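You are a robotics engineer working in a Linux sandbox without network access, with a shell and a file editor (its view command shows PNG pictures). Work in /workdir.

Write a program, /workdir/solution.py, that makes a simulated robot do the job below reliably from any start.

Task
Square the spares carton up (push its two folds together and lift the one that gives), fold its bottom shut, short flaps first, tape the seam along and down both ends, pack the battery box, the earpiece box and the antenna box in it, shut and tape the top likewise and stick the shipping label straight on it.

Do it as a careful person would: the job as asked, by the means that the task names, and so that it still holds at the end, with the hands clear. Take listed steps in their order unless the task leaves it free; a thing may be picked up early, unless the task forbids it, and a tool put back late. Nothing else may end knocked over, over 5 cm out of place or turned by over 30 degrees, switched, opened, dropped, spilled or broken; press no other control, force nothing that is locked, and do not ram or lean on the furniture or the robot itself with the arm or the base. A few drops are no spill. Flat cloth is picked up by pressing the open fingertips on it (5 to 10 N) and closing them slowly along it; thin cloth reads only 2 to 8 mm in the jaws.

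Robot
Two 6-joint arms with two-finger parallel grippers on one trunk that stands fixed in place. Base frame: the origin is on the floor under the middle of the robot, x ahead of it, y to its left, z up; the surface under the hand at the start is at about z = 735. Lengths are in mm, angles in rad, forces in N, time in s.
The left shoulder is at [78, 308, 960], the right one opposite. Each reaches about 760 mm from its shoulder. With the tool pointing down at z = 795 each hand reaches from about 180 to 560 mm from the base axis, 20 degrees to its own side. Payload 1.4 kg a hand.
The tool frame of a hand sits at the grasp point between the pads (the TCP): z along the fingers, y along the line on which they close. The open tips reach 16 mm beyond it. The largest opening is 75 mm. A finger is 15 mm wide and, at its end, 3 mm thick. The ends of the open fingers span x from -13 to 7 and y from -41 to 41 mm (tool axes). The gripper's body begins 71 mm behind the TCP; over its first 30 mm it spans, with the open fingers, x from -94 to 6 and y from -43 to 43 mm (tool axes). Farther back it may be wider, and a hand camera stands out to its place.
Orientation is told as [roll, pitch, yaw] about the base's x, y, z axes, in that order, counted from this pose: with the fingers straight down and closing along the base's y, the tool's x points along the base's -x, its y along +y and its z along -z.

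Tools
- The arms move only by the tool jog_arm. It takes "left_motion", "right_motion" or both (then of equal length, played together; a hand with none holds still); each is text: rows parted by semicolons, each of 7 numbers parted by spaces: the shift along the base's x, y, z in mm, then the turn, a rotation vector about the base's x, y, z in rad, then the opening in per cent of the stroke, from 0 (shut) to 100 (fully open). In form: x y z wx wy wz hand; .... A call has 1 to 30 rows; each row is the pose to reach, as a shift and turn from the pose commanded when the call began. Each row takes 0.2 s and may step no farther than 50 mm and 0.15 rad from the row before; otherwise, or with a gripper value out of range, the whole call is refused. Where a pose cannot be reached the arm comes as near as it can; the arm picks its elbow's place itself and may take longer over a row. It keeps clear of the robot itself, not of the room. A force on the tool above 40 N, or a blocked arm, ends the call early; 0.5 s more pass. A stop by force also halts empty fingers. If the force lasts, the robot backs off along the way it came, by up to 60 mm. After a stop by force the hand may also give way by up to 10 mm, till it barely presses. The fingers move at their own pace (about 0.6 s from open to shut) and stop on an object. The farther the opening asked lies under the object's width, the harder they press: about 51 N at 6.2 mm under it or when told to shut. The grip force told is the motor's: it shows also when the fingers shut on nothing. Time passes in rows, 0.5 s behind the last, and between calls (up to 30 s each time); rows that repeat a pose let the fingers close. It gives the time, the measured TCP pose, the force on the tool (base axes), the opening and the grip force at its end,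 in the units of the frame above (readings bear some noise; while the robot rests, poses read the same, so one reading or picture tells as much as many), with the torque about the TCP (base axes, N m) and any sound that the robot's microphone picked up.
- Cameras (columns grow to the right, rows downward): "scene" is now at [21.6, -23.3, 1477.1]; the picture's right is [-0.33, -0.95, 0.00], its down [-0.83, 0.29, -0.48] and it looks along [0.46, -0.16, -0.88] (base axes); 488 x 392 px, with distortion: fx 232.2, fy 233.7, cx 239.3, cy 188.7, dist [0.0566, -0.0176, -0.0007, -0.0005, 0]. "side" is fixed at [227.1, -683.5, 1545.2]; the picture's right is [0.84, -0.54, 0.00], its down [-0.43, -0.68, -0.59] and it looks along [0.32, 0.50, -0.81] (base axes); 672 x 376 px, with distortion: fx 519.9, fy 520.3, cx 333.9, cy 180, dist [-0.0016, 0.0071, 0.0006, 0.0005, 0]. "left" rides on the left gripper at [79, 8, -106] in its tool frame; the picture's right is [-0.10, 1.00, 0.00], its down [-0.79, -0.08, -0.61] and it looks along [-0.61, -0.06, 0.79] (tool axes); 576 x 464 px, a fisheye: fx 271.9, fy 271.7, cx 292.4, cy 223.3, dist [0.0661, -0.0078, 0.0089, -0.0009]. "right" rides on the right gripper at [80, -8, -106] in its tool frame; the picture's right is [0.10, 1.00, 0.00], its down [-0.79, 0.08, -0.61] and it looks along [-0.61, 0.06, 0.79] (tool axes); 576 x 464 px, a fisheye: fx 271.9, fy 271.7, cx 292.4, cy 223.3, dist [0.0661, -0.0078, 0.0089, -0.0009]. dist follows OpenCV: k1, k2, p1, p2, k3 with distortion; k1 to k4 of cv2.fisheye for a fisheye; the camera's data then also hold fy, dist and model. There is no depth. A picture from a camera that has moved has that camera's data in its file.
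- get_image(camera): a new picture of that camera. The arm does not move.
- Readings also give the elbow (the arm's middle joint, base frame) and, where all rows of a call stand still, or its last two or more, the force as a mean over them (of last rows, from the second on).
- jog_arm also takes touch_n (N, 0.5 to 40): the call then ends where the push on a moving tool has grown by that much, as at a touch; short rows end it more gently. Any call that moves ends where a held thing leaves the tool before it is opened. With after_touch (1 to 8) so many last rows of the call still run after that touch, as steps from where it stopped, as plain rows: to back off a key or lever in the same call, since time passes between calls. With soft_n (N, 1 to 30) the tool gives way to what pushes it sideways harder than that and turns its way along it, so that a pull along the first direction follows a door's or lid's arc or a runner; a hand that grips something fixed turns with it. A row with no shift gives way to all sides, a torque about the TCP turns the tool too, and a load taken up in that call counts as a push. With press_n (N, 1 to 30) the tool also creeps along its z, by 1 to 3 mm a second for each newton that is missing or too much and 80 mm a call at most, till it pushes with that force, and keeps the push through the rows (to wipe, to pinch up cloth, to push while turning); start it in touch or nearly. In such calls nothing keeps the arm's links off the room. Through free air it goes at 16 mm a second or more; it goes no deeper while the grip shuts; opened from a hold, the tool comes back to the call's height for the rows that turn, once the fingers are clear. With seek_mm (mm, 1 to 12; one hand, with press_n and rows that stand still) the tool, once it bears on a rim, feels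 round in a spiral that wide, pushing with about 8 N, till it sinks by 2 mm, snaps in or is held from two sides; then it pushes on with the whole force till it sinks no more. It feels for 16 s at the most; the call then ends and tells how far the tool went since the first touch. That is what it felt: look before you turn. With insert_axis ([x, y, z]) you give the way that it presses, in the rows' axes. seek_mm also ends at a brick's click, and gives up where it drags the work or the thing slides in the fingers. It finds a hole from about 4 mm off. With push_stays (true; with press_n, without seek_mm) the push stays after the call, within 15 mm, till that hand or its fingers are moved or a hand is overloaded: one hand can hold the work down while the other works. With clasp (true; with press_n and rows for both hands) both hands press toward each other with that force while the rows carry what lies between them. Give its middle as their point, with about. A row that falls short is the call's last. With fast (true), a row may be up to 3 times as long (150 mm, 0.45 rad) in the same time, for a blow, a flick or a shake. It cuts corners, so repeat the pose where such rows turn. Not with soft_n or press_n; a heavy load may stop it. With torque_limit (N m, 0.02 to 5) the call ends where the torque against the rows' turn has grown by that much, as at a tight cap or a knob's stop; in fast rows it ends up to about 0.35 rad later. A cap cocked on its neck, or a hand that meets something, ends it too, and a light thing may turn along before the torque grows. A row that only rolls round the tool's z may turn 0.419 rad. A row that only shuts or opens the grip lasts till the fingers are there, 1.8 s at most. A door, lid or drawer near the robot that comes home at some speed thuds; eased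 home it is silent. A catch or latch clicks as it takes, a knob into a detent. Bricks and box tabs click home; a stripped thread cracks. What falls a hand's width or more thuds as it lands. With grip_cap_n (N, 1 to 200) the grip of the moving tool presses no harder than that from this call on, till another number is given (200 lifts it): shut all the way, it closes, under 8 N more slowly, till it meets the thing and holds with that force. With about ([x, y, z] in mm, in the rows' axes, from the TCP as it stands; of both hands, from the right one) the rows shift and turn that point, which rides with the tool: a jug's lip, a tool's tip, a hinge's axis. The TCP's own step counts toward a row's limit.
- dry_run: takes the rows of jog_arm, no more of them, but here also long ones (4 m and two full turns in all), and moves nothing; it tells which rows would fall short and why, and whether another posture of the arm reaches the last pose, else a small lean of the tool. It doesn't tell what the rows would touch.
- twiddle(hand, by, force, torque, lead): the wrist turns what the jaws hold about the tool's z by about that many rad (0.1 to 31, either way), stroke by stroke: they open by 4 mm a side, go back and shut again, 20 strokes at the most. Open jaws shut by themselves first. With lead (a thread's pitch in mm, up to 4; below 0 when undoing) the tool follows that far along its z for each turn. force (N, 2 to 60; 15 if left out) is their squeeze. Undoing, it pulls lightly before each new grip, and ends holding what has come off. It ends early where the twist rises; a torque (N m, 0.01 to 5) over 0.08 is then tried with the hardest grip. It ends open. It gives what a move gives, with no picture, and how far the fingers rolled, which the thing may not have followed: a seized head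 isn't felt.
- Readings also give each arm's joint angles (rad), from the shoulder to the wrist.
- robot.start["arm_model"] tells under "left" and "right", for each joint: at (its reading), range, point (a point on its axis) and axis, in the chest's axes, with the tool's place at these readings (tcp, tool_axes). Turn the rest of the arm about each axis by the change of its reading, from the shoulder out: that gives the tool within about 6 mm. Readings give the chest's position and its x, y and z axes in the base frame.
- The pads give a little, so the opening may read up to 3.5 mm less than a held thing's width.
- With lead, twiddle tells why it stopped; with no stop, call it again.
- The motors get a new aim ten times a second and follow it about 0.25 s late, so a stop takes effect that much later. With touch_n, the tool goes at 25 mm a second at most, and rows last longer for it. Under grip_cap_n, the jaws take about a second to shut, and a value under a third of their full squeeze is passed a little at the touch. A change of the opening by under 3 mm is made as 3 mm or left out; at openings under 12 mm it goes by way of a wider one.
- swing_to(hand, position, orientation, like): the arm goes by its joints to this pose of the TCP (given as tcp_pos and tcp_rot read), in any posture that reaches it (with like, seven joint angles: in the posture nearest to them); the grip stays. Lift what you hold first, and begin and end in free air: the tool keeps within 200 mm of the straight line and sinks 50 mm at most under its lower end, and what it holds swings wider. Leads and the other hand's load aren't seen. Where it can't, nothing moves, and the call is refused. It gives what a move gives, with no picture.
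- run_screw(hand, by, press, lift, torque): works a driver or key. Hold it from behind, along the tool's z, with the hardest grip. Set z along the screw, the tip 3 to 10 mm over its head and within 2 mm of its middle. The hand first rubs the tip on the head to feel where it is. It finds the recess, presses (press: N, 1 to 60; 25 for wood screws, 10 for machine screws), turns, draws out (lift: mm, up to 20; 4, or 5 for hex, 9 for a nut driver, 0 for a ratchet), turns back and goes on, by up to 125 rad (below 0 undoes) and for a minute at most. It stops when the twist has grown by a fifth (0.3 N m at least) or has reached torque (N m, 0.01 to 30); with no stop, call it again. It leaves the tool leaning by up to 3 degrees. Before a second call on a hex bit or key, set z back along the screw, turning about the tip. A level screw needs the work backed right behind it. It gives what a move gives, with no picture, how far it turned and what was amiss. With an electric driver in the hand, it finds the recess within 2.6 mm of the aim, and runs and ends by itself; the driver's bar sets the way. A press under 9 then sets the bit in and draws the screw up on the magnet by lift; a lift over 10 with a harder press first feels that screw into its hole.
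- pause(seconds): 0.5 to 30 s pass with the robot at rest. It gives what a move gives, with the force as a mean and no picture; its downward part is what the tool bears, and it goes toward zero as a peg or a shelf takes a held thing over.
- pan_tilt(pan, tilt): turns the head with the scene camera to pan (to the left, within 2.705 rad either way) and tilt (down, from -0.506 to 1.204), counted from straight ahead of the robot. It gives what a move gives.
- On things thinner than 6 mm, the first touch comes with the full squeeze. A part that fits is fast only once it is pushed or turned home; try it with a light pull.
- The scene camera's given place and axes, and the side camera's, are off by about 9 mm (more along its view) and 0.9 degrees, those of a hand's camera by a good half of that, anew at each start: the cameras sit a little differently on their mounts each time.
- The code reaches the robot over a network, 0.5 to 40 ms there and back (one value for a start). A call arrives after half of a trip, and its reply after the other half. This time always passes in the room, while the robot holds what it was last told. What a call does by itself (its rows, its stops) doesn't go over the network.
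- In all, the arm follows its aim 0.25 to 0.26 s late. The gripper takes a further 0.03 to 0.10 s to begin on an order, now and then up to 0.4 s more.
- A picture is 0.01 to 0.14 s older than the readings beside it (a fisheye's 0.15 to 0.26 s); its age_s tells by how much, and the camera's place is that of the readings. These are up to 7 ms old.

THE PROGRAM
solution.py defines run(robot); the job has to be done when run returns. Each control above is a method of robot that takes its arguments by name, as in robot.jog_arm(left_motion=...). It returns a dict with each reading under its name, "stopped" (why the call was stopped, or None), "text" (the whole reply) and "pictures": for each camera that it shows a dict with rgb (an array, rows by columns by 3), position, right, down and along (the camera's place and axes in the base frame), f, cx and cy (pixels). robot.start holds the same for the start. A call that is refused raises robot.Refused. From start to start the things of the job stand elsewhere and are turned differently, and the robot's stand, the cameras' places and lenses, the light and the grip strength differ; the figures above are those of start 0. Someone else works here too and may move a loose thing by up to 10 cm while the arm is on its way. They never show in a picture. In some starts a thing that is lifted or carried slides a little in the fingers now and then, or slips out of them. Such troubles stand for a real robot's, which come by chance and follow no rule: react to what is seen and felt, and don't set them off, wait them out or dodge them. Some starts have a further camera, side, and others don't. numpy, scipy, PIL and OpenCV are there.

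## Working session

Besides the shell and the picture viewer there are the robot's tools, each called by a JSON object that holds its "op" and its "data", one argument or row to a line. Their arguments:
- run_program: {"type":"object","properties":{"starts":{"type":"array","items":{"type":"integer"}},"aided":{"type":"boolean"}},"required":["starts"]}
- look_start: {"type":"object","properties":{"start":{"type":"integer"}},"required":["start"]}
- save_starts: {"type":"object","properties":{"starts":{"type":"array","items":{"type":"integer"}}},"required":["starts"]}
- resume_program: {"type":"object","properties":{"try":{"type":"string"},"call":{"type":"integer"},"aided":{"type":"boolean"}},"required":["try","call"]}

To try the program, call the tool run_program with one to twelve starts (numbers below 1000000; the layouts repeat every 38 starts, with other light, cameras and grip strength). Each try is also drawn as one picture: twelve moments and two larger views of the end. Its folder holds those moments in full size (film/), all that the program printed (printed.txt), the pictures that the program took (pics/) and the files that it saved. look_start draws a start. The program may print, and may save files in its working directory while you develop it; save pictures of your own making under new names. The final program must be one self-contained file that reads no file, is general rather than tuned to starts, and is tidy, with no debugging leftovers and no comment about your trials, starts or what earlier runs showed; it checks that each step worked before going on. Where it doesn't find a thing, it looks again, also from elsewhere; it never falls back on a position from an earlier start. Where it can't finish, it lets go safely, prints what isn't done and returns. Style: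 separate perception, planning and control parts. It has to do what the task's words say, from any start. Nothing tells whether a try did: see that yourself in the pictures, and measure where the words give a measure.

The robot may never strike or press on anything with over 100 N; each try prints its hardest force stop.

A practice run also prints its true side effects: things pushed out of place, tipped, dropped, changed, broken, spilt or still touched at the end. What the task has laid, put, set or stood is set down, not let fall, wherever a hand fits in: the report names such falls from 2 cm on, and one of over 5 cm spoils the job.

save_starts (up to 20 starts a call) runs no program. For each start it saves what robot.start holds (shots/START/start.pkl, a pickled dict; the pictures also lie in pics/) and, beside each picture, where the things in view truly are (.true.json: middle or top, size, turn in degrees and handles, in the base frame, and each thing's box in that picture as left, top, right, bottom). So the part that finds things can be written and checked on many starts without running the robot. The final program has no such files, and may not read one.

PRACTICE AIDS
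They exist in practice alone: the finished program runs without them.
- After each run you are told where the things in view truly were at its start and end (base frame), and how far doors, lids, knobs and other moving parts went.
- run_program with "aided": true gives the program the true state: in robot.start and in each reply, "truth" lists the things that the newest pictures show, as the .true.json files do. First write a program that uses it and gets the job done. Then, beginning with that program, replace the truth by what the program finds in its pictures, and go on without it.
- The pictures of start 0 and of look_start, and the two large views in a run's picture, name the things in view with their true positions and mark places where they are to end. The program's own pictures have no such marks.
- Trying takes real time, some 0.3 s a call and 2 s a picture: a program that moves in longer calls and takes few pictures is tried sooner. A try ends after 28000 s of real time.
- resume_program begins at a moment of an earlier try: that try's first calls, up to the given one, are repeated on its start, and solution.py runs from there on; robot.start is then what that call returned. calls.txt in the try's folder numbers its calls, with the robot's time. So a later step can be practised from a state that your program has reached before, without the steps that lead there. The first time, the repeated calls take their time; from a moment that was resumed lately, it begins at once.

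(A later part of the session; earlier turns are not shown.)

```bash
cd /workdir && cat src/geometry.py; sed -n 1,175p src/planning.py
```

```text
"""Squares a flat carton up, tapes its bottom, packs three boxes, tapes the top and sticks the label on.

Lengths are in mm and forces in N. Angles are in degrees, but for those of the joints, which are in rad.
The parts: geometry, the things of the job, perception, planning, control, and the steps of the job.
"""
import re
from contextlib import suppress
from dataclasses import dataclass, replace
from itertools import combinations, permutations, product

import cv2
import numpy as np
from scipy.optimize import least_squares
from scipy.spatial.transform import Rotation

# ======================================================================================================================
# Geometry
# ======================================================================================================================

EX, EY, EZ = np.eye(3)
ZERO = np.zeros(3)
DOWN = np.diag([-1.0, 1.0, -1.0])                       # tool axes with the fingers straight down
AHEAD = np.array([[0, 0, 1.0], [0, 1, 0], [-1, 0, 0]])  # tool axes with all joints at zero
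HANDS = ('left', 'right')
OTHER = {'left': 'right', 'right': 'left'}
ARM_FOOT = {'left': np.array([60.0, 300.0, 960.0]), 'right': np.array([60.0, -300.0, 960.0])}
LOWEST = np.array([-2.58, -1.535, -1.535, -1.535, -1.535, -2.059])
HIGHEST = np.array([2.58, 2.059, 1.483, 1.535, 1.535, 2.059])
UPPER_ARM, FOREARM, FOREARM_BEND = 264.0, np.hypot(245, 60), np.arctan2(60, 245)
TIP = 16.0                                              # from the TCP to the fingertips
HAND_CAMERA = np.array([79.0, 0.0, -106.0])             # in tool axes
STROKE = 0.75                                           # mm of opening for one per cent


class Failed(Exception):
    """A step could not be done; the text says what was amiss."""


@dataclass(frozen=True)
class Flaw:
    """How an arm differs from what its motors read: by an angle in each joint, and by a shift as a whole."""
    angles: np.ndarray
    shift: np.ndarray


FLAWS = dict.fromkeys(HANDS, Flaw(np.zeros(6), ZERO))   # as far as they have been measured


def vec(*numbers):
    return np.array(numbers, float)


def norm(v):
    return np.linalg.norm(v, axis=-1)


def unit(v):
    return v / norm(v)[..., None]


def sin(angle):
    return np.sin(np.radians(angle))


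def cos(angle):
    return np.cos(np.radians(angle))


def ramp(value, low, high):
    return np.clip((value - low) / (high - low), 0, 1)


def heading(v):
    return np.degrees(np.arctan2(v[1], v[0]))


def wrapped(angle, period=360):
    return (angle + period / 2) % period - period / 2


def spin(axis, radians):
    """Rotation matrices about a coordinate axis, for one angle or an array of them."""
    c, s = np.cos(radians), np.sin(radians)
    R = np.zeros(np.shape(radians) + (3, 3))
    i, j = (axis + 1) % 3, (axis + 2) % 3
    R[..., axis, axis], R[..., i, i], R[..., j, j], R[..., j, i], R[..., i, j] = 1, c, c, s, -s
    return R


def rx(angle):
    return spin(0, np.radians(angle))


def ry(angle):
    return spin(1, np.radians(angle))


def rz(angle):
    return spin(2, np.radians(angle))


def from_rotvec(v):
    return Rotation.from_rotvec(v).as_matrix()


def rotvec(R):
    return Rotation.from_matrix(R).as_rotvec()


def frame(z, x):
    """Axes with this z, and with their x as near to this x as can be."""
    z = unit(z)
    x = unit(x - z * (x @ z))
    return np.column_stack([x, np.cross(z, x), z])


def attitude(tilt, toward, roll=0.0):
    """Tool axes: the fingers tilted from straight down toward a heading, then rolled about themselves."""
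    return rz(toward) @ ry(-np.asarray(tilt)) @ DOWN @ rz(roll)


def grid(*choices):
    """One column for each list of choices, with a row for each of their combinations."""
    return np.array(list(product(*choices)), float).T


def between(a, b, share):
    """The pose a share of the way from pose a to pose b."""
    return a[0] + (b[0] - a[0]) * share, from_rotvec(rotvec(b[1] @ a[1].T) * share) @ a[1]


def outline(faces, count=10):
    """Points on the edges of faces."""
    share = np.linspace(0, 1, count, endpoint=False)[:, None, None, None]
    return (faces * (1 - share) + np.roll(faces, -1, 1) * share).reshape(-1, 3)


def links(hand, joints):
    """Shoulder, elbow, start of the forearm, wrist, wrist hub and TCP, and the tool's axes, for joints (..., 6)."""
    R = spin(2, joints[..., 0])
    shoulder = ARM_FOOT[hand] + FLAWS[hand].shift + R @ vec(20, 0, 0)
    R = R @ spin(1, joints[..., 1])
    elbow = shoulder + R @ vec(0, 0, UPPER_ARM)
    R = R @ spin(1, joints[..., 2])
    fore, wrist = elbow + R @ vec(40, 0, 55), elbow + R @ vec(245, 0, 60)
    R = R @ spin(1, joints[..., 3])
    hub = wrist + R @ vec(74, 0, 0)
    R = R @ spin(2, -joints[..., 4]) @ spin(0, joints[..., 5])
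    return shoulder, elbow, fore, wrist, hub, hub + R @ vec(166.3, 0, -44), R @ AHEAD


def tool_pose(hand, joints):
    return links(hand, joints)[5:]


def solve(hand, p, R):
    """The joints for tool poses (..., 3), (..., 3, 3), and their least margin to a limit: below 0 is out of reach."""
    hub = p - 166.3 * R[..., 2] - 44 * R[..., 0] - ARM_FOOT[hand] - FLAWS[hand].shift
    swing = np.arctan2(hub[..., 1], hub[..., 0])
    M = spin(2, -swing) @ R @ AHEAD.T
    pitch = np.arctan2(-M[..., 2, 0], M[..., 0, 0])
    out, up = np.hypot(hub[..., 0], hub[..., 1]) - 20 - 74 * np.cos(pitch), hub[..., 2] + 74 * np.sin(pitch)
    span = np.hypot(out, up)
    bend = np.arccos(np.clip((span ** 2 - UPPER_ARM ** 2 - FOREARM ** 2) / (2 * UPPER_ARM * FOREARM), -1, 1))
    shoulder = np.arctan2(out, up) - np.arctan2(FOREARM * np.sin(bend), UPPER_ARM + FOREARM * np.cos(bend))
    elbow = bend - np.pi / 2 + FOREARM_BEND
    joints = np.stack([swing, shoulder, elbow, pitch - shoulder - elbow, -np.arcsin(np.clip(M[..., 1, 0], -1, 1)),
                       np.arctan2(-M[..., 1, 2], M[..., 1, 1])], -1)
    motors = joints - FLAWS[hand].angles
    margin = np.minimum(motors - LOWEST, HIGHEST - motors).min(-1)
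    return joints, np.minimum(margin, (UPPER_ARM + FOREARM - 8 - span) / 100)


def true_joints(hand, p, R):
    """Where the joints really are when this tool pose is read."""
    return solve(hand, p + FLAWS[hand].shift, R)[0] + FLAWS[hand].angles


def jacobian(hand, joints):
    """6 x 6: the TCP's shift and turn for a unit turn of each joint."""
    shoulder, elbow, _, wrist, hub, p, R = links(hand, joints)
    pitch_axis = spin(2, joints[0]) @ EY
    axes = [EZ, pitch_axis, pitch_axis, pitch_axis, np.cross(pitch_axis, unit(hub - wrist)), R[:, 2]]
    at = [ARM_FOOT[hand] + FLAWS[hand].shift, shoulder, elbow, wrist, hub, hub]
    return np.column_stack([np.r_[np.cross(axis, p - point), axis] for axis, point in zip(axes, at)])


class Block:
    """A box in the room: its middle, its axes and its half sizes."""

    def __init__(self, middle, R, half):
        self.middle, self.R, self.half = np.array(middle, float), R, np.array(half, float)

    def gap(self, points):
        d = np.abs((points - self.middle) @ self.R) - self.half
        return norm(np.maximum(d, 0)) + np.minimum(d.max(-1), 0)

    def grown(self, by):
        """The block with its upright sides set farther out."""
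        return Block(self.middle, self.R, self.half + (by, by, 0))

    def sunk(self, depth):
        return Block(self.middle - depth * EZ, self.R, self.half)

    def faces(self):
        """The six faces, each as four corners."""
        square = vec((-1, -1), (1, -1), (1, 1), (-1, 1))
        unit_faces = np.array([np.insert(square, axis, side, 1) for axis in range(3) for side in (-1, 1)])
        return self.middle + (unit_faces * self.half) @ self.R.T


class Balls:
    """A body in the room, covered by balls."""

    def __init__(self, middles, radii):
        self.middles, self.radii = middles.reshape(-1, 3), np.broadcast_to(radii, middles.shape[:-1]).ravel()

    def gap(self, points):
        squares = (points ** 2).sum(-1)[..., None] - 2 * points @ self.middles.T + (self.middles ** 2).sum(-1)
        return (np.sqrt(np.maximum(squares, 0)) - self.radii).min(-1)


PLATFORM = Block((-32, 0, 593), np.eye(3), (200, 390, 300))
MAST = Block((0, 0, 1250), np.eye(3), (50, 50, 350))
HAND_BALLS = vec((-44, 0, -200, 42), (-44, 0, -150, 42), (-66, 0, -92, 42), (-26, 0, -92, 42),
                 (79, 0, -106, 20), (35, 0, -125, 14))
FINGER_BALLS = vec((-3, 2, 9, 8), (-8, 5, -8, 13), (-18, 9, -32, 20), (-34, 12, -58, 26))
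ARM_RADII = vec(40, 40, 40, 40, 37, 37, 37, 37, 40)


def tool_balls(grip, held=None):
    """Balls (x, y, z, radius in tool axes) that cover the hand at this opening, and what it holds."""
    finger = FINGER_BALLS + vec(0, grip * STROKE / 2, 0, 0)
    return np.vstack([HAND_BALLS, finger, finger * vec(1, -1, 1, 1)] + ([] if held is None else [held]))


def arm_balls(hand, joints, tool):
    """The middles (..., n, 3) and radii (n) of balls that cover an arm, from the shoulder out, and its tool."""
    shoulder, elbow, fore, wrist, _, p, R = links(hand, joints)
    arm = [shoulder + (elbow - shoulder) * share for share in (0.3, 0.55, 0.8, 1)]
    arm += [fore + (wrist - fore) * share for share in (0, 0.25, 0.5, 0.75, 1)]
    middles = np.concatenate([np.stack(arm, -2), p[..., None, :] + tool[:, :3] @ np.swapaxes(R, -1, -2)], -2)
    return middles, np.r_[ARM_RADII, tool[:, 3]]
from things import *

# ======================================================================================================================
# Planning: ways for the arms
# ======================================================================================================================

SHUT_HAND = tool_balls(0)
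TOWARD_MIDDLE = {'left': 1, 'right': -1}                # along the carton's a


@dataclass(frozen=True)
class Aim:
    """Where a hand is to be, its opening and the force that it is to exert there. What is left out stays."""
    p: np.ndarray = None
    R: np.ndarray = None
    grip: float = None
    push: np.ndarray = None

    def after(self, last):
        return replace(last, **{name: value for name, value in vars(self).items() if value is not None})


def tip_aim(tip, R, grip=None, push=None):
    return Aim(tip - TIP * R[:, 2], R, grip, push)


@dataclass(frozen=True)
class Way:
    """Poses for a hand, one after another, and how well they suit its arm: 1 is roomy, below 0 impossible."""
    hand: str
    score: float
    p: np.ndarray
    R: np.ndarray

    def aim(self, index, grip=None, push=None):
        return Aim(self.p[index], self.R[index], grip, push)

    def tip(self, index):
        return self.p[index] + TIP * self.R[index][:, 2]

    def balls(self, tool, extra=0.0):
        middles, radii = arm_balls(self.hand, solve(self.hand, self.p, self.R)[0], tool)
        return Balls(middles, radii + extra)


def clearance(hand, joints, tool, obstacles):
    """The least distance from an arm to the obstacles and to the robot itself."""
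    middles, radii = arm_balls(hand, joints, tool)
    gaps = [(obstacle.gap(middles) - radii).min(-1) for obstacle in [*obstacles, MAST]]
    gaps.append((PLATFORM.gap(middles[..., 4:, :]) - radii[4:] - 5).min(-1))
    gaps.append((norm(middles[..., :3, None, :] - middles[..., None, 10:, :]) - 40 - radii[10:]).min((-1, -2)))
    gaps.append((norm(middles[..., 9:, :] - ARM_FOOT[hand]) - 60 - radii[9:]).min(-1))
    return np.min(gaps, 0)


def ease(hand, p, R, tool, obstacles):
    """The scores of n ways of m poses each (p: n, m, 3; R: n, m, 3, 3)."""
    joints, margin = solve(hand, p, R)
    score = np.minimum(margin.min(-1) / 0.4, 1.5)
    score[np.abs(np.diff(joints, axis=1)).max((1, 2), initial=0) > 1.6] = -1
    good = score > 0
    if good.any():
        room = np.minimum(clearance(hand, joints[good], tool, obstacles).min(-1) / 30, 1.5)
        score[good] = np.minimum(score[good], room) + 0.1 * np.maximum(score[good], room) * (room > 0)
    return score


def room_ease(hand, p, R, tool, obstacles):
    """The scores of the same ways by the room that these balls of the tool have, with no regard to the arm."""
    middles = p[..., None, :] + tool[:, :3] @ np.swapaxes(R, -1, -2)
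    return np.min([(obstacle.gap(middles) - tool[:, 3]).min((1, 2)) for obstacle in obstacles], 0) / 30


def best_way(hand, p, R, tool, obstacles, limit=np.inf, liking=0.0):
    """The best of n ways. limit caps their scores, and liking is added to them for the choice."""
    R = np.broadcast_to(R, p.shape + (3,))
    scores = np.minimum(ease(hand, p, R, tool, obstacles), limit)
    best = np.argmax(scores + liking * (scores > 0.1))
    return Way(hand, scores[best], p[best], R[best])


def tip_way(hand, tips, R, tool, obstacles, **options):
    return best_way(hand, tips - TIP * R[..., 2], R, tool, obstacles, **options)


def gliding_way(hand, p, R, obstacles, limit=np.inf):
    """Takes one of n poses at each of m stations (p: m, n, 3), so that the arm has room and the hand turns little."""
    stations, R = np.arange(len(p)), np.broadcast_to(R, p.shape + (3,))
    scores = ease(hand, p.reshape(-1, 1, 3), R.reshape(-1, 1, 3, 3), SHUT_HAND, obstacles).reshape(p.shape[:2])
    scores = np.minimum(scores, limit)
    kept = stations[:, None], np.argsort(-scores)[:, :250]
    scores, p, R = scores[kept], p[kept], R[kept]
    rolls, costs = solve(hand, p, R)[0][..., 5], np.exp(np.minimum(-scores / 0.2, 12))
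    total, came_from = costs[0], []
    for i in stations[1:]:
        turning = 3 - R[i - 1].reshape(-1, 9) @ R[i].reshape(-1, 9).T
        options = total[:, None] + 2 * turning + 9 * (np.abs(rolls[i - 1][:, None] - rolls[i]) > 1.5)
        came_from.append(options.argmin(0))
        total = options.min(0) + costs[i]
    picks = [total.argmin()]
    for before in reversed(came_from):
        picks.insert(0, before[picks[0]])
    return Way(hand, scores[stations, picks].min(), p[stations, picks], R[stations, picks])


def route(hand, start, goal, tool, obstacles, margin=25.0):
    """Joint angles along a short way that keeps clear, or None. Near its ends it may be as close as they are."""
    random, ends = np.random.default_rng(0), np.array([start, goal])
    end_gaps, end_places = clearance(hand, ends, tool, obstacles) - 3, tool_pose(hand, ends)[0]
    low, high = LOWEST + vec(0.1, 0.1, 0.6, 0.1, 0.2, 0.1), HIGHEST - vec(0.1, 0.1, 0.1, 0.1, 0.2, 0.1)

    def rate(ways, steps):
        share = np.linspace(0, 1, steps)[:, None]
        joints = (ways[:, :-1, None] * (1 - share) + ways[:, 1:, None] * share).reshape(len(ways), -1, 6)
        places = tool_pose(hand, joints)[0]
        wanted = np.minimum(margin, (end_gaps + 0.25 * norm(places[..., None, :] - end_places)).min(-1))
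        lack = np.maximum(wanted - clearance(hand, joints, tool, obstacles), 0).max(-1)
        return lack, (norm(np.diff(places, axis=1)) + 150 * norm(np.diff(joints, axis=1))).sum(-1) + 300 * lack

    way = np.linspace(start, goal, 5)
    lack = rate(way[None], 12)[0][0]
    if lack == 0:
        return ends
    for spread in (0.5, 0.5, 0.35, 0.25, 0.15, 0.1, 0.06, 0.6, 0.6, 0.4, 0.4, 0.25, 0.15, 0.1, 0.05):
        noise = 0.6 * random.normal(size=(99, 1, 6)) + 0.5 * random.normal(size=(99, 3, 6))
        ways = np.repeat(way[None], 100, 0)
        ways[1:, 1:-1] = np.clip(way[1:-1] + spread * noise * vec(0.6, 0.7, 0.7, 1, 1, 1), low, high)
        lacks, costs = rate(ways, 8)
        way, lack = ways[costs.argmin()], lacks[costs.argmin()]
        if lack < 2 and spread < 0.07:
            break
    return way if lack < 0.5 * margin else None


def viewing_aims(hand, flat, obstacles, count=10):
    """Poses over the work, as unlike as can be, from which a hand's camera sees the flat carton."""
    random, side = np.random.default_rng(0), TOWARD_MIDDLE[hand]
    R = attitude(*random.uniform((0, -80 - 30 * side, -180), (70, 80 - 30 * side, 180), (6000, 3)).T)
    p = random.uniform((330, -350 + 130 * side, 840), (560, 50 + 130 * side, 1040), (6000, 3)) - TIP * R[..., 2]
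    rays = unit(outline(flat.blocks()[0].faces()[5:], 4) - (p + R @ HAND_CAMERA)[:, None]) @ R
    shown = ((rays @ vec(-0.5, 0, 0.87) > 0.66) & (rays @ vec(0.6, 0, 0.8) > 0)).mean(1)
    good = (ease(hand, p[:, None], R[:, None], tool_balls(100), obstacles) > 0.8) * shown
    kept = np.argsort(-good)[:min(150, np.count_nonzero(good))]
    joints, picks = solve(hand, p[kept], R[kept])[0] * vec(2, 2, 2, 1, 1, 0.7), [0]
    while len(picks) < count:
        picks.append(norm(joints[:, None] - joints[picks]).min(1).argmax())
    return [Aim(p[kept[i]], R[kept[i]], 100) for i in sorted(picks, key=lambda i: joints[i, 5])]


def looking_way(hand, point, outward, obstacles, distance=260):
    """A pose from which a hand's camera looks over the fingertips, as squarely as can be, at a point of a surface."""
    random = np.random.default_rng(0)
    R = attitude(*random.uniform((0, -180, -180), (75, 180, 180), (6000, 3)).T)
    rays = (R @ unit(random.uniform((-0.35, -0.4, 1), (0, 0.4, 1), (6000, 3)))[..., None])[..., 0]
    p = point - distance * rays - R @ HAND_CAMERA
    return best_way(hand, p[:, None], R[:, None], tool_balls(100), obstacles, -rays @ outward - 0.3)


# ----------------------------------------------------------------------------------------------------------------------
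# Moving things on the table


def lowered(obstacles, depth):
    """The obstacles, with the table sunk a little so that fingertips may come down to it."""
    return [o.sunk(depth) if isinstance(o, Block) and o.middle[2] < TABLE else o for o in obstacles]


def pressing_way(hand, points, obstacles, hover=35):
    """A shut hand comes down on the first point, passes the others and rises. The fingertips' edges would not grip."""
    tips = np.vstack([points[0] + hover * EZ, points, points[-1] + hover * EZ])
    R = attitude(*grid(range(0, 41, 10), range(0, 360, 20), range(0, 360, 30)))
    R = R[np.abs(R[:, 2, 0]) < 0.36]
    return gliding_way(hand, tips[:, None] - TIP * R[..., 2], R, lowered(obstacles, 12))
```

```bash
cd /workdir && grep -n "#166\|#167\|#169" runs/095_start5/printed.txt | cut -c1-900; lab/lg.sh 95/5 171 200 | cut -c1-200; cat lab/lg.sh; cat lab/sum.sh; lab/sum.sh 95
```

```text
1:#166 Trouble: a move ended early: right hand out of reach, approached as far as the arm can.
2:#167 Trouble: a move ended early: left hand out of reach, approached as far as the arm can.
3:#169 Trouble: a move ended early: right hand out of reach, approached as far as the arm can.
#171 t292 see_carton swing_to R[295 -543 1004] F[-1 3 -2] 
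#173 t296 see_carton swing_to L[328 373 1004] F[-1 1 -2] w2.8 | 420 277 -2.0 B sk2.0 LRFB -1 22 -1 -0
!! FALLBACK carton
 SEE carton 287 470 -1.0 B sk0.0 LRFB -1 22 -1 -4 | true 287 470 -1.0 B sk0.9 LRFB -1 22 -1 -4
#187 t311 pinch L[211 565 1041] F[-1 4 2] w44.6 {'heard': 'thud, thud'} | wall [281.0, 775.0, 175.0] -20.0
#188 t312 pinch L[210 564 995] F[0 1 2] w44.6 
#189 t314 pinch L[211 564 994] F[-1 1 2] 
!! Trouble: the flap is not between the fingers.
#190 t316 let_go L[211 564 994] F[0 2 1] 
#191 t317 let_go L[172 564 1028] F[1 -2 -2] 
== 4 fold the bottom shut @191 t317 cpu28 real373
#!/bin/bash
# lg.sh RUN[/START] [from] [to] : log without pictures
r=${1%%/*}; s='*'; [[ $1 == */* ]] && s=${1##*/}
awk -v a=${2:-0} -v b=${3:-99999} '/^#[0-9]/{n=substr($1,2)+0} n>=a&&n<=b' /workdir/runs/$(printf %03d $((10#$r)))_start$s/log.txt | grep -v " pic \|see_boxes  \|^#[0-9]* t[0-9]* see_[a-z<_]*  [LR]" | sed 's/  */ /g; s/\[ /[/g; s/ w0.0//g; s/<[a-z_]* / /' | cut -c1-${W:-150}
#!/bin/bash
# sum.sh RUN : steps and troubles of each start
for d in /workdir/runs/$(printf %03d $((10#$1)))_start*; do echo -n "${d##*start}: "; awk '/^== END/{printf "END %s %s %s",$3,$4,$6; next} /^==/{for(i=1;i<=NF;i++) if($i~/^@/) c=$i; if($2!=l) printf "| %s%s ",$2,c; else printf "%s ",c; l=$2} /^!!/{s=$0; sub(/^!! (Trouble: )?/,"",s); printf "[%s] ",substr(s,1,70)} /Error/{printf "[%s] ",$0}' $d/log.txt; echo; done
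0: @0 | 1@66 @75 | 2@77 @88 @100 @112 @124 @136 @148 @160 @172 @184 @196 @208 @223 @239 @270 | 3@273 @280 | 4@282 [a move ended early: right hand out of reach, approached as far as the ] [a move ended early: left hand out of reach, approached as far as the a] [a move ended early: right hand out of reach, approached as far as the ] @293 [FALLBACK carton] [the flap is not between the fingers.] @315 [FALLBACK carton] [the left arm has no room to tow the carton.] @331 [FALLBACK carton] [the left arm has no room to tow the carton.] @347 [FALLBACK carton] [the left arm has no room to tow the carton.] END @363 t514 real562
18: @0 | 1@66 @74 @84 | 2@86 [the fingertips slipped off the battery box.] @99 @111 @123 @135 @147 @159 [FALLBACK battery box] @186 [FALLBACK battery box] @216 [FALLBACK battery box] @244 [FALLBACK battery box] @271 [FALLBACK battery box] @316 | 3@319 @326 | 4@328 [the right flap does not give.] [a move ended early: left hand out of reach, approached as far as the a] @340 [FALLBACK carton] [the flap is not between the fingers.] @362 [FALLBACK carton] [the flap is not between the fingers.] @383 [FALLBACK carton] [the flap is not between the fingers.] END @402 t559 real595
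2: @0 | 1@66 @75 | 2@77 [the fingertips slipped off the antenna box.] @89 [the fingertips slipped off the antenna box.] @102 @114 @126 @141 [the right arm has no room to square the carton up.] @147 [the right arm has no room to square the carton up.] @151 [the right arm has no room to square the carton up.] END @155 t188 real225
27: @0 | 1@66 @75 | 2@77 @88 @100 @112 @127 [the left arm has no room to square the carton up.] @133 [the left arm has no room to square the carton up.] @137 [the left arm has no room to square the carton up.] END @141 t149 real196
3: @0 | 1@66 [the gun is not where it was.] @72 @81 | 2@83 @94 @106 @118 [the carton is not where it was.] @132 @147 @178 | 3@181 @188 | 4@190 [a move ended early: right hand out of reach, approached as far as the ] [a move ended early: left hand out of reach, approached as far as the a] [a move ended early: right hand out of reach, approached as far as the ] @201 [FALLBACK carton] [the flap is not between the fingers.] @224 [FALLBACK carton] [the left arm has no room to tow the carton.] @240 [FALLBACK carton] [the left arm has no room to tow the carton.] @256 [FALLBACK carton] [the left arm has no room to tow the carton.] END @272 t410 real459
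5: @0 | 1@66 @75 | 2@77 @88 @100 @115 @146 | 3@149 @156 | 4@158 [a move ended early: right hand out of reach, approached as far as the ] [a move ended early: left hand out of reach, approached as far as the a] [a move ended early: right hand out of reach, approached as far as the ] @169 [FALLBACK carton] [the flap is not between the fingers.] @191 [FALLBACK carton] [the left arm has no room to tow the carton.] @207 [FALLBACK carton] [the left arm has no room to tow the carton.] @223 [FALLBACK carton] [the left arm has no room to tow the carton.] END @239 t365 real415
6: @0 | 1@66 @75 | 2@77 @88 @100 @112 @127 @143 @174 | 3@177 @184 | 4@186 [a move ended early: right hand out of reach, approached as far as the ] [a move ended early: left hand out of reach, approached as far as the a] [a move ended early: right hand out of reach, approached as far as the ] @197 [FALLBACK carton] [the flap is not between the fingers.] @219 [FALLBACK carton] [the left arm has no room to tow the carton.] @235 [FALLBACK carton] [the left arm has no room to tow the carton.] @251 [FALLBACK carton] [the left arm has no room to tow the carton.] END @267 t394 real454
7: @0 | 1@66 @75 | 2@77 @88 @100 @112 @124 @139 @170 | 3@173 @180 | 4@182 [a move ended early: right hand out of reach, approached as far as the ] [a move ended early: left hand out of reach, approached as far as the a] [a move ended early: right hand out of reach, approached as far as the ] @193 [FALLBACK carton] [the flap is not between the fingers.] @215 [FALLBACK carton] [the flap is not between the fingers.] @236 [FALLBACK carton] [the flap is not between the fingers.] END @255 t396 real468
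```

```bash
cd /workdir && grep -h "out of reach" runs/095_start*/log.txt | grep "^#" | cut -c1-420 | head -8; sed -n 175,480p src/planning.py
```

```text
#290 t430 fold_short_flap<fold_shut  R[ 442 -231  985] F[ 0 -2 10] w0.0  {'right hand out of reach, approached as far as the arm can': 'row 17 (row 17: the arm would meet the other arm; short by 8.0 mm and 0.0 rad)', 'the right forearm leant on something, up to 7 N': ''} | 410 -158 -55.0 B sk-1.8 LRFB -0 40 0 1
#291 t431 let_go  L[ 421  -37 1009] F[0 0 8] w2.6  {'left hand out of reach, approached as far as the arm can': 'row 1 (row 1: the arm would meet the other arm; short by 34.0 mm and 0.105 rad)', 'the right forearm leant on something, up to 6 N': ''} 
#293 t433 let_go  R[ 442 -231  984] F[-2 -3 10] w0.0  {'right hand out of reach, approached as far as the arm can': 'row 1 (row 1: the arm would meet the other arm; short by 12.0 mm and 0.0 rad)', 'the right forearm leant on something, up to 6 N': ''} 
#337 t474 let_go  L[476 -18 976] F[-3  1  5] w2.7  {'left hand out of reach, approached as far as the arm can': 'row 1 (row 1: the arm would meet the other arm; short by 21.0 mm and 0.07 rad)', 'the right forearm leant on something, up to 8 N': ''} 
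#198 t331 fold_short_flap<fold_shut  R[ 498 -239  986] F[ 0 -4 11] w0.0  {'right hand out of reach, approached as far as the arm can': 'row 18 (row 18: the arm would meet the other arm; short by 5.0 mm and 0.0 rad)'} | 468 -156 -61.0 B sk-6.0 LRFB -1 34 0 -1
#199 t331 let_go  L[ 494  -31 1005] F[2 2 8] w2.6  {'left hand out of reach, approached as far as the arm can': 'row 1 (row 1: the arm would meet the other arm; short by 33.0 mm and 0.105 rad)'} 
#201 t333 let_go  R[ 498 -239  986] F[ 0 -4 12] w0.0  {'right hand out of reach, approached as far as the arm can': 'row 1 (row 1: the arm would meet the other arm; short by 11.0 mm and 0.0 rad)', 'the right forearm leant on something, up to 4 N': ''} 
#166 t283 fold_short_flap<fold_shut  R[ 487 -195  979] F[ 1 -4  9] w0.0  {'right hand out of reach, approached as far as the arm can': 'row 18 (row 18: the arm would meet the other arm; short by 4.0 mm and 0.0 rad)', 'the right forearm leant on something, up to 7 N': ''} | 444 -136 -56.0 B sk-1.3 LRFB -0 44 0 2

def dragging_ways(thing, goal, points, obstacles, hover=35):
    """Both hands bear on points of a thing (in its own axes) and take it to the goal."""
    ways = {}
    for hand in HANDS:
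        passed = np.array([thing.toward(goal, share).world(points[hand]) for share in np.linspace(0, 1, 5)])
        ways[hand] = pressing_way(hand, passed, obstacles, hover)
        obstacles = obstacles + [replace(ways[hand], p=ways[hand].p[1:-1:2], R=ways[hand].R[1:-1:2]).balls(SHUT_HAND, 20)]
    return ways


def box_dragging_way(box, goal, obstacles):
    return pressing_way('left', np.linspace(box.origin, goal.origin, 3) + box.size[2] * EZ, obstacles)


def flat_dragging_ways(flat, goal, obstacles):
    middle, leftward = vec(Tube.WALL / 2, 0, 11), EY @ flat.toward(goal, 0.5).R
    spread = leftward * min(150, 105 / max(abs(leftward[1]), 0.1))
    return dragging_ways(flat, goal, {'left': middle + spread, 'right': middle - spread}, obstacles)


def shut_dragging_ways(carton, goal, obstacles):
    points = {'left': vec(-85, 45, 4), 'right': vec(70, -45, 4)}
    return dragging_ways(carton, goal, points, obstacles, 30 + 30 * cos(carton.front))


def towing_way(carton, goal, obstacles, place=-70):
    """The left hand pinches the upright back flap and takes the carton along by it."""
    along, tilt = grid(range(-100, -39, 15), (45, 55, 65))
    held = np.c_[along, np.full_like(along, HALF_WIDE - 2), np.full_like(along, 66)]
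    stations = [(carton.toward(goal, share), up) for share, up in ((0, 45), (0, 0), (0.5, 0), (1, 0), (1, 45))]
    p = np.stack([there.world(held) + up * EZ for there, up in stations], 1)
    R = np.stack([there.R @ attitude(tilt, 0) for there, _ in stations], 1)
    return best_way('left', p, R, tool_balls(60), obstacles, liking=-np.abs(along - place) / 60 - np.abs(tilt - 55) / 30)


# ----------------------------------------------------------------------------------------------------------------------
# Squaring the carton up and standing it on its top flaps

RAISING = (  # the wall's angle, the push between the hands, how far the tip lags under the fold, the hand's lean
    (2, 28, 3, 0), (4, 28, 3, 0), (7, 28, 3, 0), (11, 28, 3, 0), (22, 14, 8, 0), (32, 8, 10, 0), (45, 5, 14, 0.1),
    (60, 3, 18, 0.2), (75, 2, 20, 0.3), (90, 2, 20, 0.3))
TIPPING = (  # the tilt of the carton, that of the pinched flap, the share of the way, the height, the lifting force
    (0, -20, 0, 0, 0), (10, -12, 0.1, 0, 0.5), (25, -8, 0.35, 2, 0.5), (40, -6, 0.6, 5, 0.7), (55, -5, 0.85, 8, 1),
    (65, -4, 1, 8, 1), (65, -3, 1, 0, 0), (73, -2, 1, 0, 0), (81, -1, 1, 0, -0.3), (89, -1, 1, 0, -0.5))


def backing_aim(tube, out, up, lean=0.7, push=None):
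    """The left fingertips at the fold that stays on the table; they slant so as to meet the lower layer."""
    return tip_aim(tube.at(-Tube.HALF_FLOOR - out, 0, up), rz(10) @ frame(lean * tube.a - EZ, -tube.b), 0, push)


def raising_aim(tube, angle, out, lag, lean=0.0, push=None):
    """The right fingertips at the fold that rises; they stand so as to meet the upper layer."""
    tip = tube.at(Tube.HALF_FLOOR + Tube.WALL * cos(angle) + out, 0, 2 + Tube.WALL * sin(angle) - lag)
    fingers = (0.08 - 1.25 * lean) * tube.a + (0.05 + angle / 360) * tube.b - EZ
    return tip_aim(tip, frame(fingers, -tube.b), 0, push)


def overfolding_aim(tube, angle, force=0.0, down=0.0):
    """The right fingertips on the outside of the raised wall."""
    along, outward = cos(angle) * tube.a + sin(angle) * EZ, sin(angle) * tube.a - cos(angle) * EZ
    tip = tube.at(Tube.HALF_FLOOR) + 150 * along + 4 * outward
    return tip_aim(tip, frame(0.3 * tube.b - 0.35 * tube.a - EZ, -tube.b), 0, -force * outward - down * EZ)


def way_through(hand, aims, tool, obstacles):
    return best_way(hand, np.array([[a.p for a in aims]]), np.array([[a.R for a in aims]]), tool, obstacles)


def squaring_ways(tube, obstacles):
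    left = [backing_aim(tube, 25, 60), backing_aim(tube, 25, 2), backing_aim(tube, 3, 3, 1.5)]
    right = [raising_aim(tube, 0, 25, -60), raising_aim(tube, 0, 25, 0), raising_aim(tube, 45, 8, 14, 0.1),
             raising_aim(tube, 90, 10, 20, 0.3), overfolding_aim(tube, 133)]
    return [way_through(hand, aims, SHUT_HAND, lowered(obstacles, 20)) for hand, aims in zip(HANDS, (left, right))]


def tube_nudging_way(tube, obstacles):
    """The fingertips push the near end of the right side, which turns the carton's bottom toward the left hand."""
    return pressing_way('right', tube.world(grid((150, 118, 85), [-100], [40]).T),
                        obstacles + tube.shifted(-62 * tube.a).blocks())


def tipping_frames(tube, goal):
    """For each row of TIPPING, the tube's lower far edge, about which it tips, and its axes."""
    start, end = tube.at(0, 133), vec(goal.x, goal.y, TABLE) - 89 * goal.b
    return [(start + (end - start) * share + up * EZ, tube.toward(goal, share).R @ rx(-tilt))
            for tilt, _, share, up, _ in TIPPING]


def tipping_way(tube, goal, obstacles):
    """The left hand pinches the upper bottom flap: before it, on it, through TIPPING, and clear above it."""
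    along, turn, roll = grid(range(-90, 41, 20), range(-80, 61, 10), (0, 180))
    held = rz(turn) @ frame(EY, -EX) @ rz(roll)
    hinge = np.c_[along, np.full_like(along, -181), np.full_like(along, 176)]
    frames = tipping_frames(tube, goal)
    p = [edge + (hinge + rx(row[1]) @ vec(0, -66, 0)) @ axes.T for (edge, axes), row in zip(frames, TIPPING)]
    R = [axes @ rx(row[1]) @ held for (_, axes), row in zip(frames, TIPPING)]
    on = frames[0][0] + (hinge - 66 * EY) @ tube.R.T
    clear = np.minimum(42 / cos(turn), (along + 140) / np.maximum(-sin(turn), 0.1))[:, None] + 10
    p = np.stack([on - clear * (tube.R @ held)[..., 2] + 8 * EZ, on, *p, p[-1] - clear * R[-1][..., 2] + 10 * EZ], 1)
    R = np.stack([R[0], R[0], *R, R[-1]], 1)
    limit = room_ease('left', p[:, 1:2], R[:, 1:2], HAND_BALLS, replace(tube, angle=90).blocks()) + 0.3
    return best_way('left', p, R, tool_balls(10), obstacles, np.minimum(limit, 0.7), -np.abs(along + 20) / 300)


# ----------------------------------------------------------------------------------------------------------------------
# Folding flaps

SHORT_FOLD = vec(0, 0, 12, 25, 38, 52, 67, 76, 84, 95, 110, 128, 143, 156)
ON_TIPS = 7                                             # from this station on, the fingertips bear on the flap
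LONG_FOLD = vec(0, 0, 10, 20, 32, 45, 57, 70, 82, 92)


def folding_way(hand, carton, side, angles, turned, choices, obstacles, liking=0.0):
    """Shut fingers lie across a flap's edge from inside and bear it down; then they turn and go on with their tips.

    choices: rows of the place along the crease, the first and last tilt, and the first and last heading from outward.
    """
    middle, axes, _ = carton.crease(side)
    outward, crease = axes[:, 0], axes[:, 1]
    place, tilt0, tilt1, off0, off1 = choices[:, :, None]
    R = attitude(tilt0 + (tilt1 - tilt0) * turned, heading(outward) + off0 + (off1 - off0) * turned)
    along, outside = (ry(-angles) @ EZ) @ axes.T, (ry(-angles) @ EX) @ axes.T
    slant = R[..., 2] @ crease
    over = np.clip((R[..., 2] * outside).sum(-1) / np.sqrt(1 - slant ** 2), 0, 1)[..., None]
    place = place + 23 * slant[:, :1] / np.sqrt(1 - slant[:, :1] ** 2)
    tips = middle + 2 * EZ + place[..., None] * crease + (FLAP - 23 * np.sqrt(1 - over ** 2)) * along + (23 * over + 6) * outside
    tips[:, 0] += 25 * EZ
    return tip_way(hand, tips, R, SHUT_HAND, obstacles, liking=liking)


def short_folding_way(carton, side, obstacles):
    place, tilt0, tilt1, off, kept = grid((-20, 0, 20), (66, 70), (20, 30), range(-20, 21, 10), (0, 0.5, 1))
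    deep = replace(carton, **{other: 130 for other in SHORT_FLAPS if getattr(carton, other) > 45})
    return folding_way('right', carton, side, SHORT_FOLD, np.interp(SHORT_FOLD, (67, 76, 110), (0, 0.66, 1)),
                       np.array([place, tilt0, tilt1, off, off * kept]), obstacles + deep.blocks(without=[side]),
                       tilt0 / 10 - np.abs(off) / 100)


def long_folding_way(carton, side, obstacles):
    choices = grid((-85, -65, -45, -25), (66, 70, 74, 78), (30, 40, 50), (30, 40, 50, 60), (0, 0.5, 1))
    steep = np.tan(np.radians(choices[1])) * sin(choices[3]) > np.tan(np.radians(58))
    place, tilt0, tilt1, off, kept = choices[:, steep]
    sign = -SIDES[side][1]
    parts = [carton.body().sunk(14)] + ([carton.flap('front')] if side == 'back' else [])
    return folding_way('left', carton, side, LONG_FOLD, ramp(LONG_FOLD, 50, 90),
                       np.array([sign * place, tilt0, tilt1, sign * (90 - off), sign * (90 - off * kept)]), obstacles + parts)


# ----------------------------------------------------------------------------------------------------------------------
# Taping

ROLLER_RADIUS = 13.0
TAPING = (  # the roller's place along the seam and above the rim, and the gun's lean
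    (175, -48, 12), (137, -48, 14), (137, 0, 18), (116, 22, 20), (50, 17, 35), (-30, 17, 38),
    (-85, 17, 42), (-150, 20, 42), (-150, -8, 43), (-150, -48, 44), (-137, -48, 31), (-180, 50, 35))
TAPING_GRASP = attitude(18, 0, 180)                     # tool axes in the gun's axes


def gun_balls(grasp, grip=Gun.GRIP):
    return np.c_[(Gun.BALLS[:, :3] - grip) @ grasp, Gun.BALLS[:, 3]]


def gun_way(gun, obstacles):
    """Over the gun's handle and on it, in the grasp for taping."""
    grip = gun.world(Gun.GRIP)
    return best_way('right', np.array([[grip + 70 * EZ, grip]]), gun.R @ TAPING_GRASP, tool_balls(60),
                    lowered(obstacles, 20))


def gun_moving_way(gun, goal, obstacles):
    """Over the gun's handle, on it, a little above the table to the goal, down, and up again."""
    tilts, back = grid((20, 28, 36, 44), (0, 25, 50, 80))
    stations = [(gun.toward(goal, share), up) for share, up in
                ((0, 55), (0, 0), (0, 25), (0.5, 25), (1, 25), (1, 0), (1, 55))]
    p = np.stack([there.world(Gun.GRIP - back[:, None] * EX) + up * EZ for there, up in stations], 1)
    R = np.stack([there.R @ attitude(tilts, 0) for there, _ in stations], 1)
    return best_way('right', p, R, tool_balls(60), lowered(obstacles, 20), 0.5, -tilts / 200 - back / 150)


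def gun_nudging_way(gun, obstacles):
    """The fingertips push the end of the handle to the left, which turns the gun."""
    pivot = gun.world(Gun.BALANCE)
    beside = gun.world(Gun.HANDLE + vec(-40, -35, -4)) - pivot
    return pressing_way('right', pivot + rz(vec(0, -12, -24)) @ beside, obstacles + gun.blocks()[1:])


def roller_aim(carton, grasp, along, up, lean, across=0.0, push=None):
    """The gun stands on its roller, square to the seam, and leans by its handle toward the left end."""
    axes = carton.R @ np.column_stack([(sin(lean), 0, -cos(lean)), (cos(lean), 0, sin(lean)), -EY])
    return Aim(carton.at(along, across, up) + axes @ (Gun.GRIP - Gun.ROLLER), axes @ grasp, 0, push)


def taping_way(carton, obstacles, stations=TAPING):
    aims = [roller_aim(carton, TAPING_GRASP, *station) for station in stations]
    return way_through('right', aims, tool_balls(30, gun_balls(TAPING_GRASP)), obstacles)


def holding_way(carton, tips, R, grip, stations, obstacles, liking):
    """The left hand comes down on the carton's top, out of the way of the right arm at these stations."""
    tips = carton.world(tips)[:, None] + vec(70, 35, 0)[:, None] * EZ
    p, R = tips - TIP * R[:, None, :, 2], np.repeat(R[:, None], 3, 1)
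    middles, radii = arm_balls('left', solve('left', p[:, -1], R[:, -1])[0], tool_balls(grip))
    radii = radii + np.r_[[45] * 9, [25] * 2, [8] * (len(radii) - 11)]
    other = taping_way(carton, [], stations).balls(tool_balls(30, gun_balls(TAPING_GRASP)))
    limit = np.minimum((other.gap(middles) - radii).min(-1) / 30, room_ease('left', p, R, HAND_BALLS, [carton.body()])) + 0.5
    return best_way('left', p, R, tool_balls(grip), obstacles, limit, liking)


def seam_holding_way(carton, obstacles):
    """Open fingers hold one long flap each, while the tape is started."""
    along, tilt = grid((-78, -70), (55, 60, 65))
    return holding_way(carton, np.c_[along, 0 * along, 0 * along + 10], carton.R @ attitude(tilt, 0), 100, TAPING[:5],
                       obstacles, -np.abs(tilt - 60) / 20)


def side_holding_way(carton, obstacles):
    """Shut fingers bear on the back of the top, so that the carton stands the roller's push on its left end."""
    along, tilt, toward = grid((-45, -30, -10, 10, 40), (60, 70, 78), range(-120, -30, 10))
    return holding_way(carton, np.c_[along, 0 * along + 66, 0 * along + 10], attitude(tilt, toward), 0, TAPING[6:],
                       obstacles, -np.abs(along + 30) / 200)


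def taping_ways(carton, obstacles):
    return (way(carton, obstacles) for way in (taping_way, seam_holding_way, side_holding_way))


# ----------------------------------------------------------------------------------------------------------------------
# Turning the carton over

TALL_HALF = vec(HALF_LONG, HALF_WIDE, 92.5)             # with one end's flaps folded and the other's straight
CLASP = vec(0, -66, 72.5)                               # from its middle to the line that the fingertips clasp
ROLLING = (  # the roll, the share of the way, the shift along b, the height over the table, the downward push
    (0, 0, 0, 0, 0), (12, 0, 0, 0, 0), (25, 0, 0, 0, 0), (40, 0.2, 0, 3, 0), (56, 0.6, 0, 14, 0), (56, 1, -40, 10, 0),
    (57, 1, -35, 0, 0), (66, 1, -5, 0, 0), (78, 1, 5, 0, 0.5), (90, 1, 0, 0, 1.5), (90, 1, 0, 0, 4), (100, 1, 27, 0, 4),
    (110, 1, 54, 0, 4), (120, 1, 80, 0, 3), (135, 1, 112, 0, 1), (150, 1, 132, 0, 0), (165, 1, 142, 0, 0),
    (180, 1, 144, 0, 0.5))
ON_SIDE = 9                                             # at this row the carton lies on its side
HAND_CORNERS = np.c_[np.r_[grid((-94, -44, 6), (-43, 43), (-71, -101)).T, vec((99, 0, -106), (79, -25, -100), (79, 25, -100))],
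                     np.zeros(15)]


def rolling_blocks(carton, goal):
    """The carton at each row of ROLLING."""
    start, end = carton.at(0, CLASP[1]) * vec(1, 1, 0), goal.at(0, -78) * vec(1, 1, 0)
    blocks = []
    for roll, share, shift, up, _ in ROLLING:
        axes = carton.toward(goal, share).R @ rx(-roll)
        height = TABLE + up + np.abs(axes[2]) @ TALL_HALF
        clasped = start + (end - start) * share + shift * goal.b
        blocks.append(Block((clasped - axes @ CLASP) * vec(1, 1, 0) + height * EZ, axes, TALL_HALF))
    return blocks


def clasping_way(hand, blocks, obstacles):
    """Shut fingers press on an end wall with their flank, which grips, while the carton rolls between them."""
    inward = TOWARD_MIDDLE[hand] * EX
    pitch, reach, roll = grid(range(-90, 91, 6), (0.48, 0.53, 0.58, 0.63), (-20, -10, 0, 10, 20, 160, 170, 180, 190, 200))
    held = rx(pitch) @ attitude(np.degrees(np.arcsin(reach)), heading(inward), roll + 90)
    held = held[(np.abs(inward @ held)[:, 1] > 0.77) | (held[:, 2, 2] < -0.75)]
    R = np.stack([frame(EZ, block.R[:, 0]) @ held for block in blocks])
    p = np.array([block.middle + block.R @ (CLASP - 126 * inward) for block in blocks])[:, None] - 13 * R[..., 2]
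    limit = [2 * room_ease(hand, p[i, :, None], R[i, :, None], HAND_CORNERS, [block]) for i, block in enumerate(blocks)]
    return gliding_way(hand, p, R, lowered(obstacles, 12), np.array(limit))


# ----------------------------------------------------------------------------------------------------------------------
# Packing

GRASP_TILT, ENTRY_TILT, GRIP_HEIGHT = 33.0, 48.0, 11.0
FROM_END, NEAREST = 15.0, 52.0      # the fingertips from a box's end; along the carton, with room for the hand's camera
LANES = {'battery box': -34.0, 'earpiece box': 34.0, 'antenna box': 0.0}        # across the carton


def box_grasps(box, shifts):
    """For each shift of the box, two ways round: the poses over it and on it, as (2 n, 2, 3) and (2 n, 2, 3, 3)."""
    yaws = box.yaw + np.tile((0, 180), len(shifts))
    tips = box.at(0, 0, GRIP_HEIGHT) + np.repeat(shifts, 2, 0) + (box.size[0] / 2 - FROM_END) * rz(yaws)[:, :, 0]
    R = np.repeat(attitude(GRASP_TILT, yaws)[:, None], 2, 1)
    return tips[:, None] + vec(70, 0)[:, None] * EZ - TIP * R[..., 2], R


def grasping_way(box, obstacles):
    return best_way('left', *box_grasps(box, ZERO[None]), tool_balls(100), lowered(obstacles, 14))


def packing_aim(carton, along, across, z, grip=None, push=None):
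    """The left fingertips in or over the open carton; the hand is steep inside it and tilts to reach high over it."""
    R = carton.R @ attitude(np.interp(z, (800, 965), (GRASP_TILT, ENTRY_TILT)), 0)
    return tip_aim(carton.at(along, across, z - carton.rim), R, grip, push)


def packing_way(carton, obstacles):
    stations = ((55, 0, 965), (55, 0, 880), (55, 0, 800), (55, -34, 755), (55, 34, 755))
    return way_through('left', [packing_aim(carton, *s) for s in stations], tool_balls(60), lowered(obstacles, 14))


# ----------------------------------------------------------------------------------------------------------------------
# Labelling

LABEL_LANE, LABEL_GRIP = 43.0, -40.0                    # across the carton's top; the fingertips along the label
PEELING = (  # the fingertips along the label and above it, and the change of the hand's tilt
    (-85, 5, 0), (-60, -4, 0), (LABEL_GRIP, -4, 0), (-55, -1, -1), (-80, 4, -4), (-110, 11, -7), (-140, 26, -10),
    (-140, 96, -10))
LAYING = (  # the fingertips along the carton and above its rim, and the hand's tilt
```

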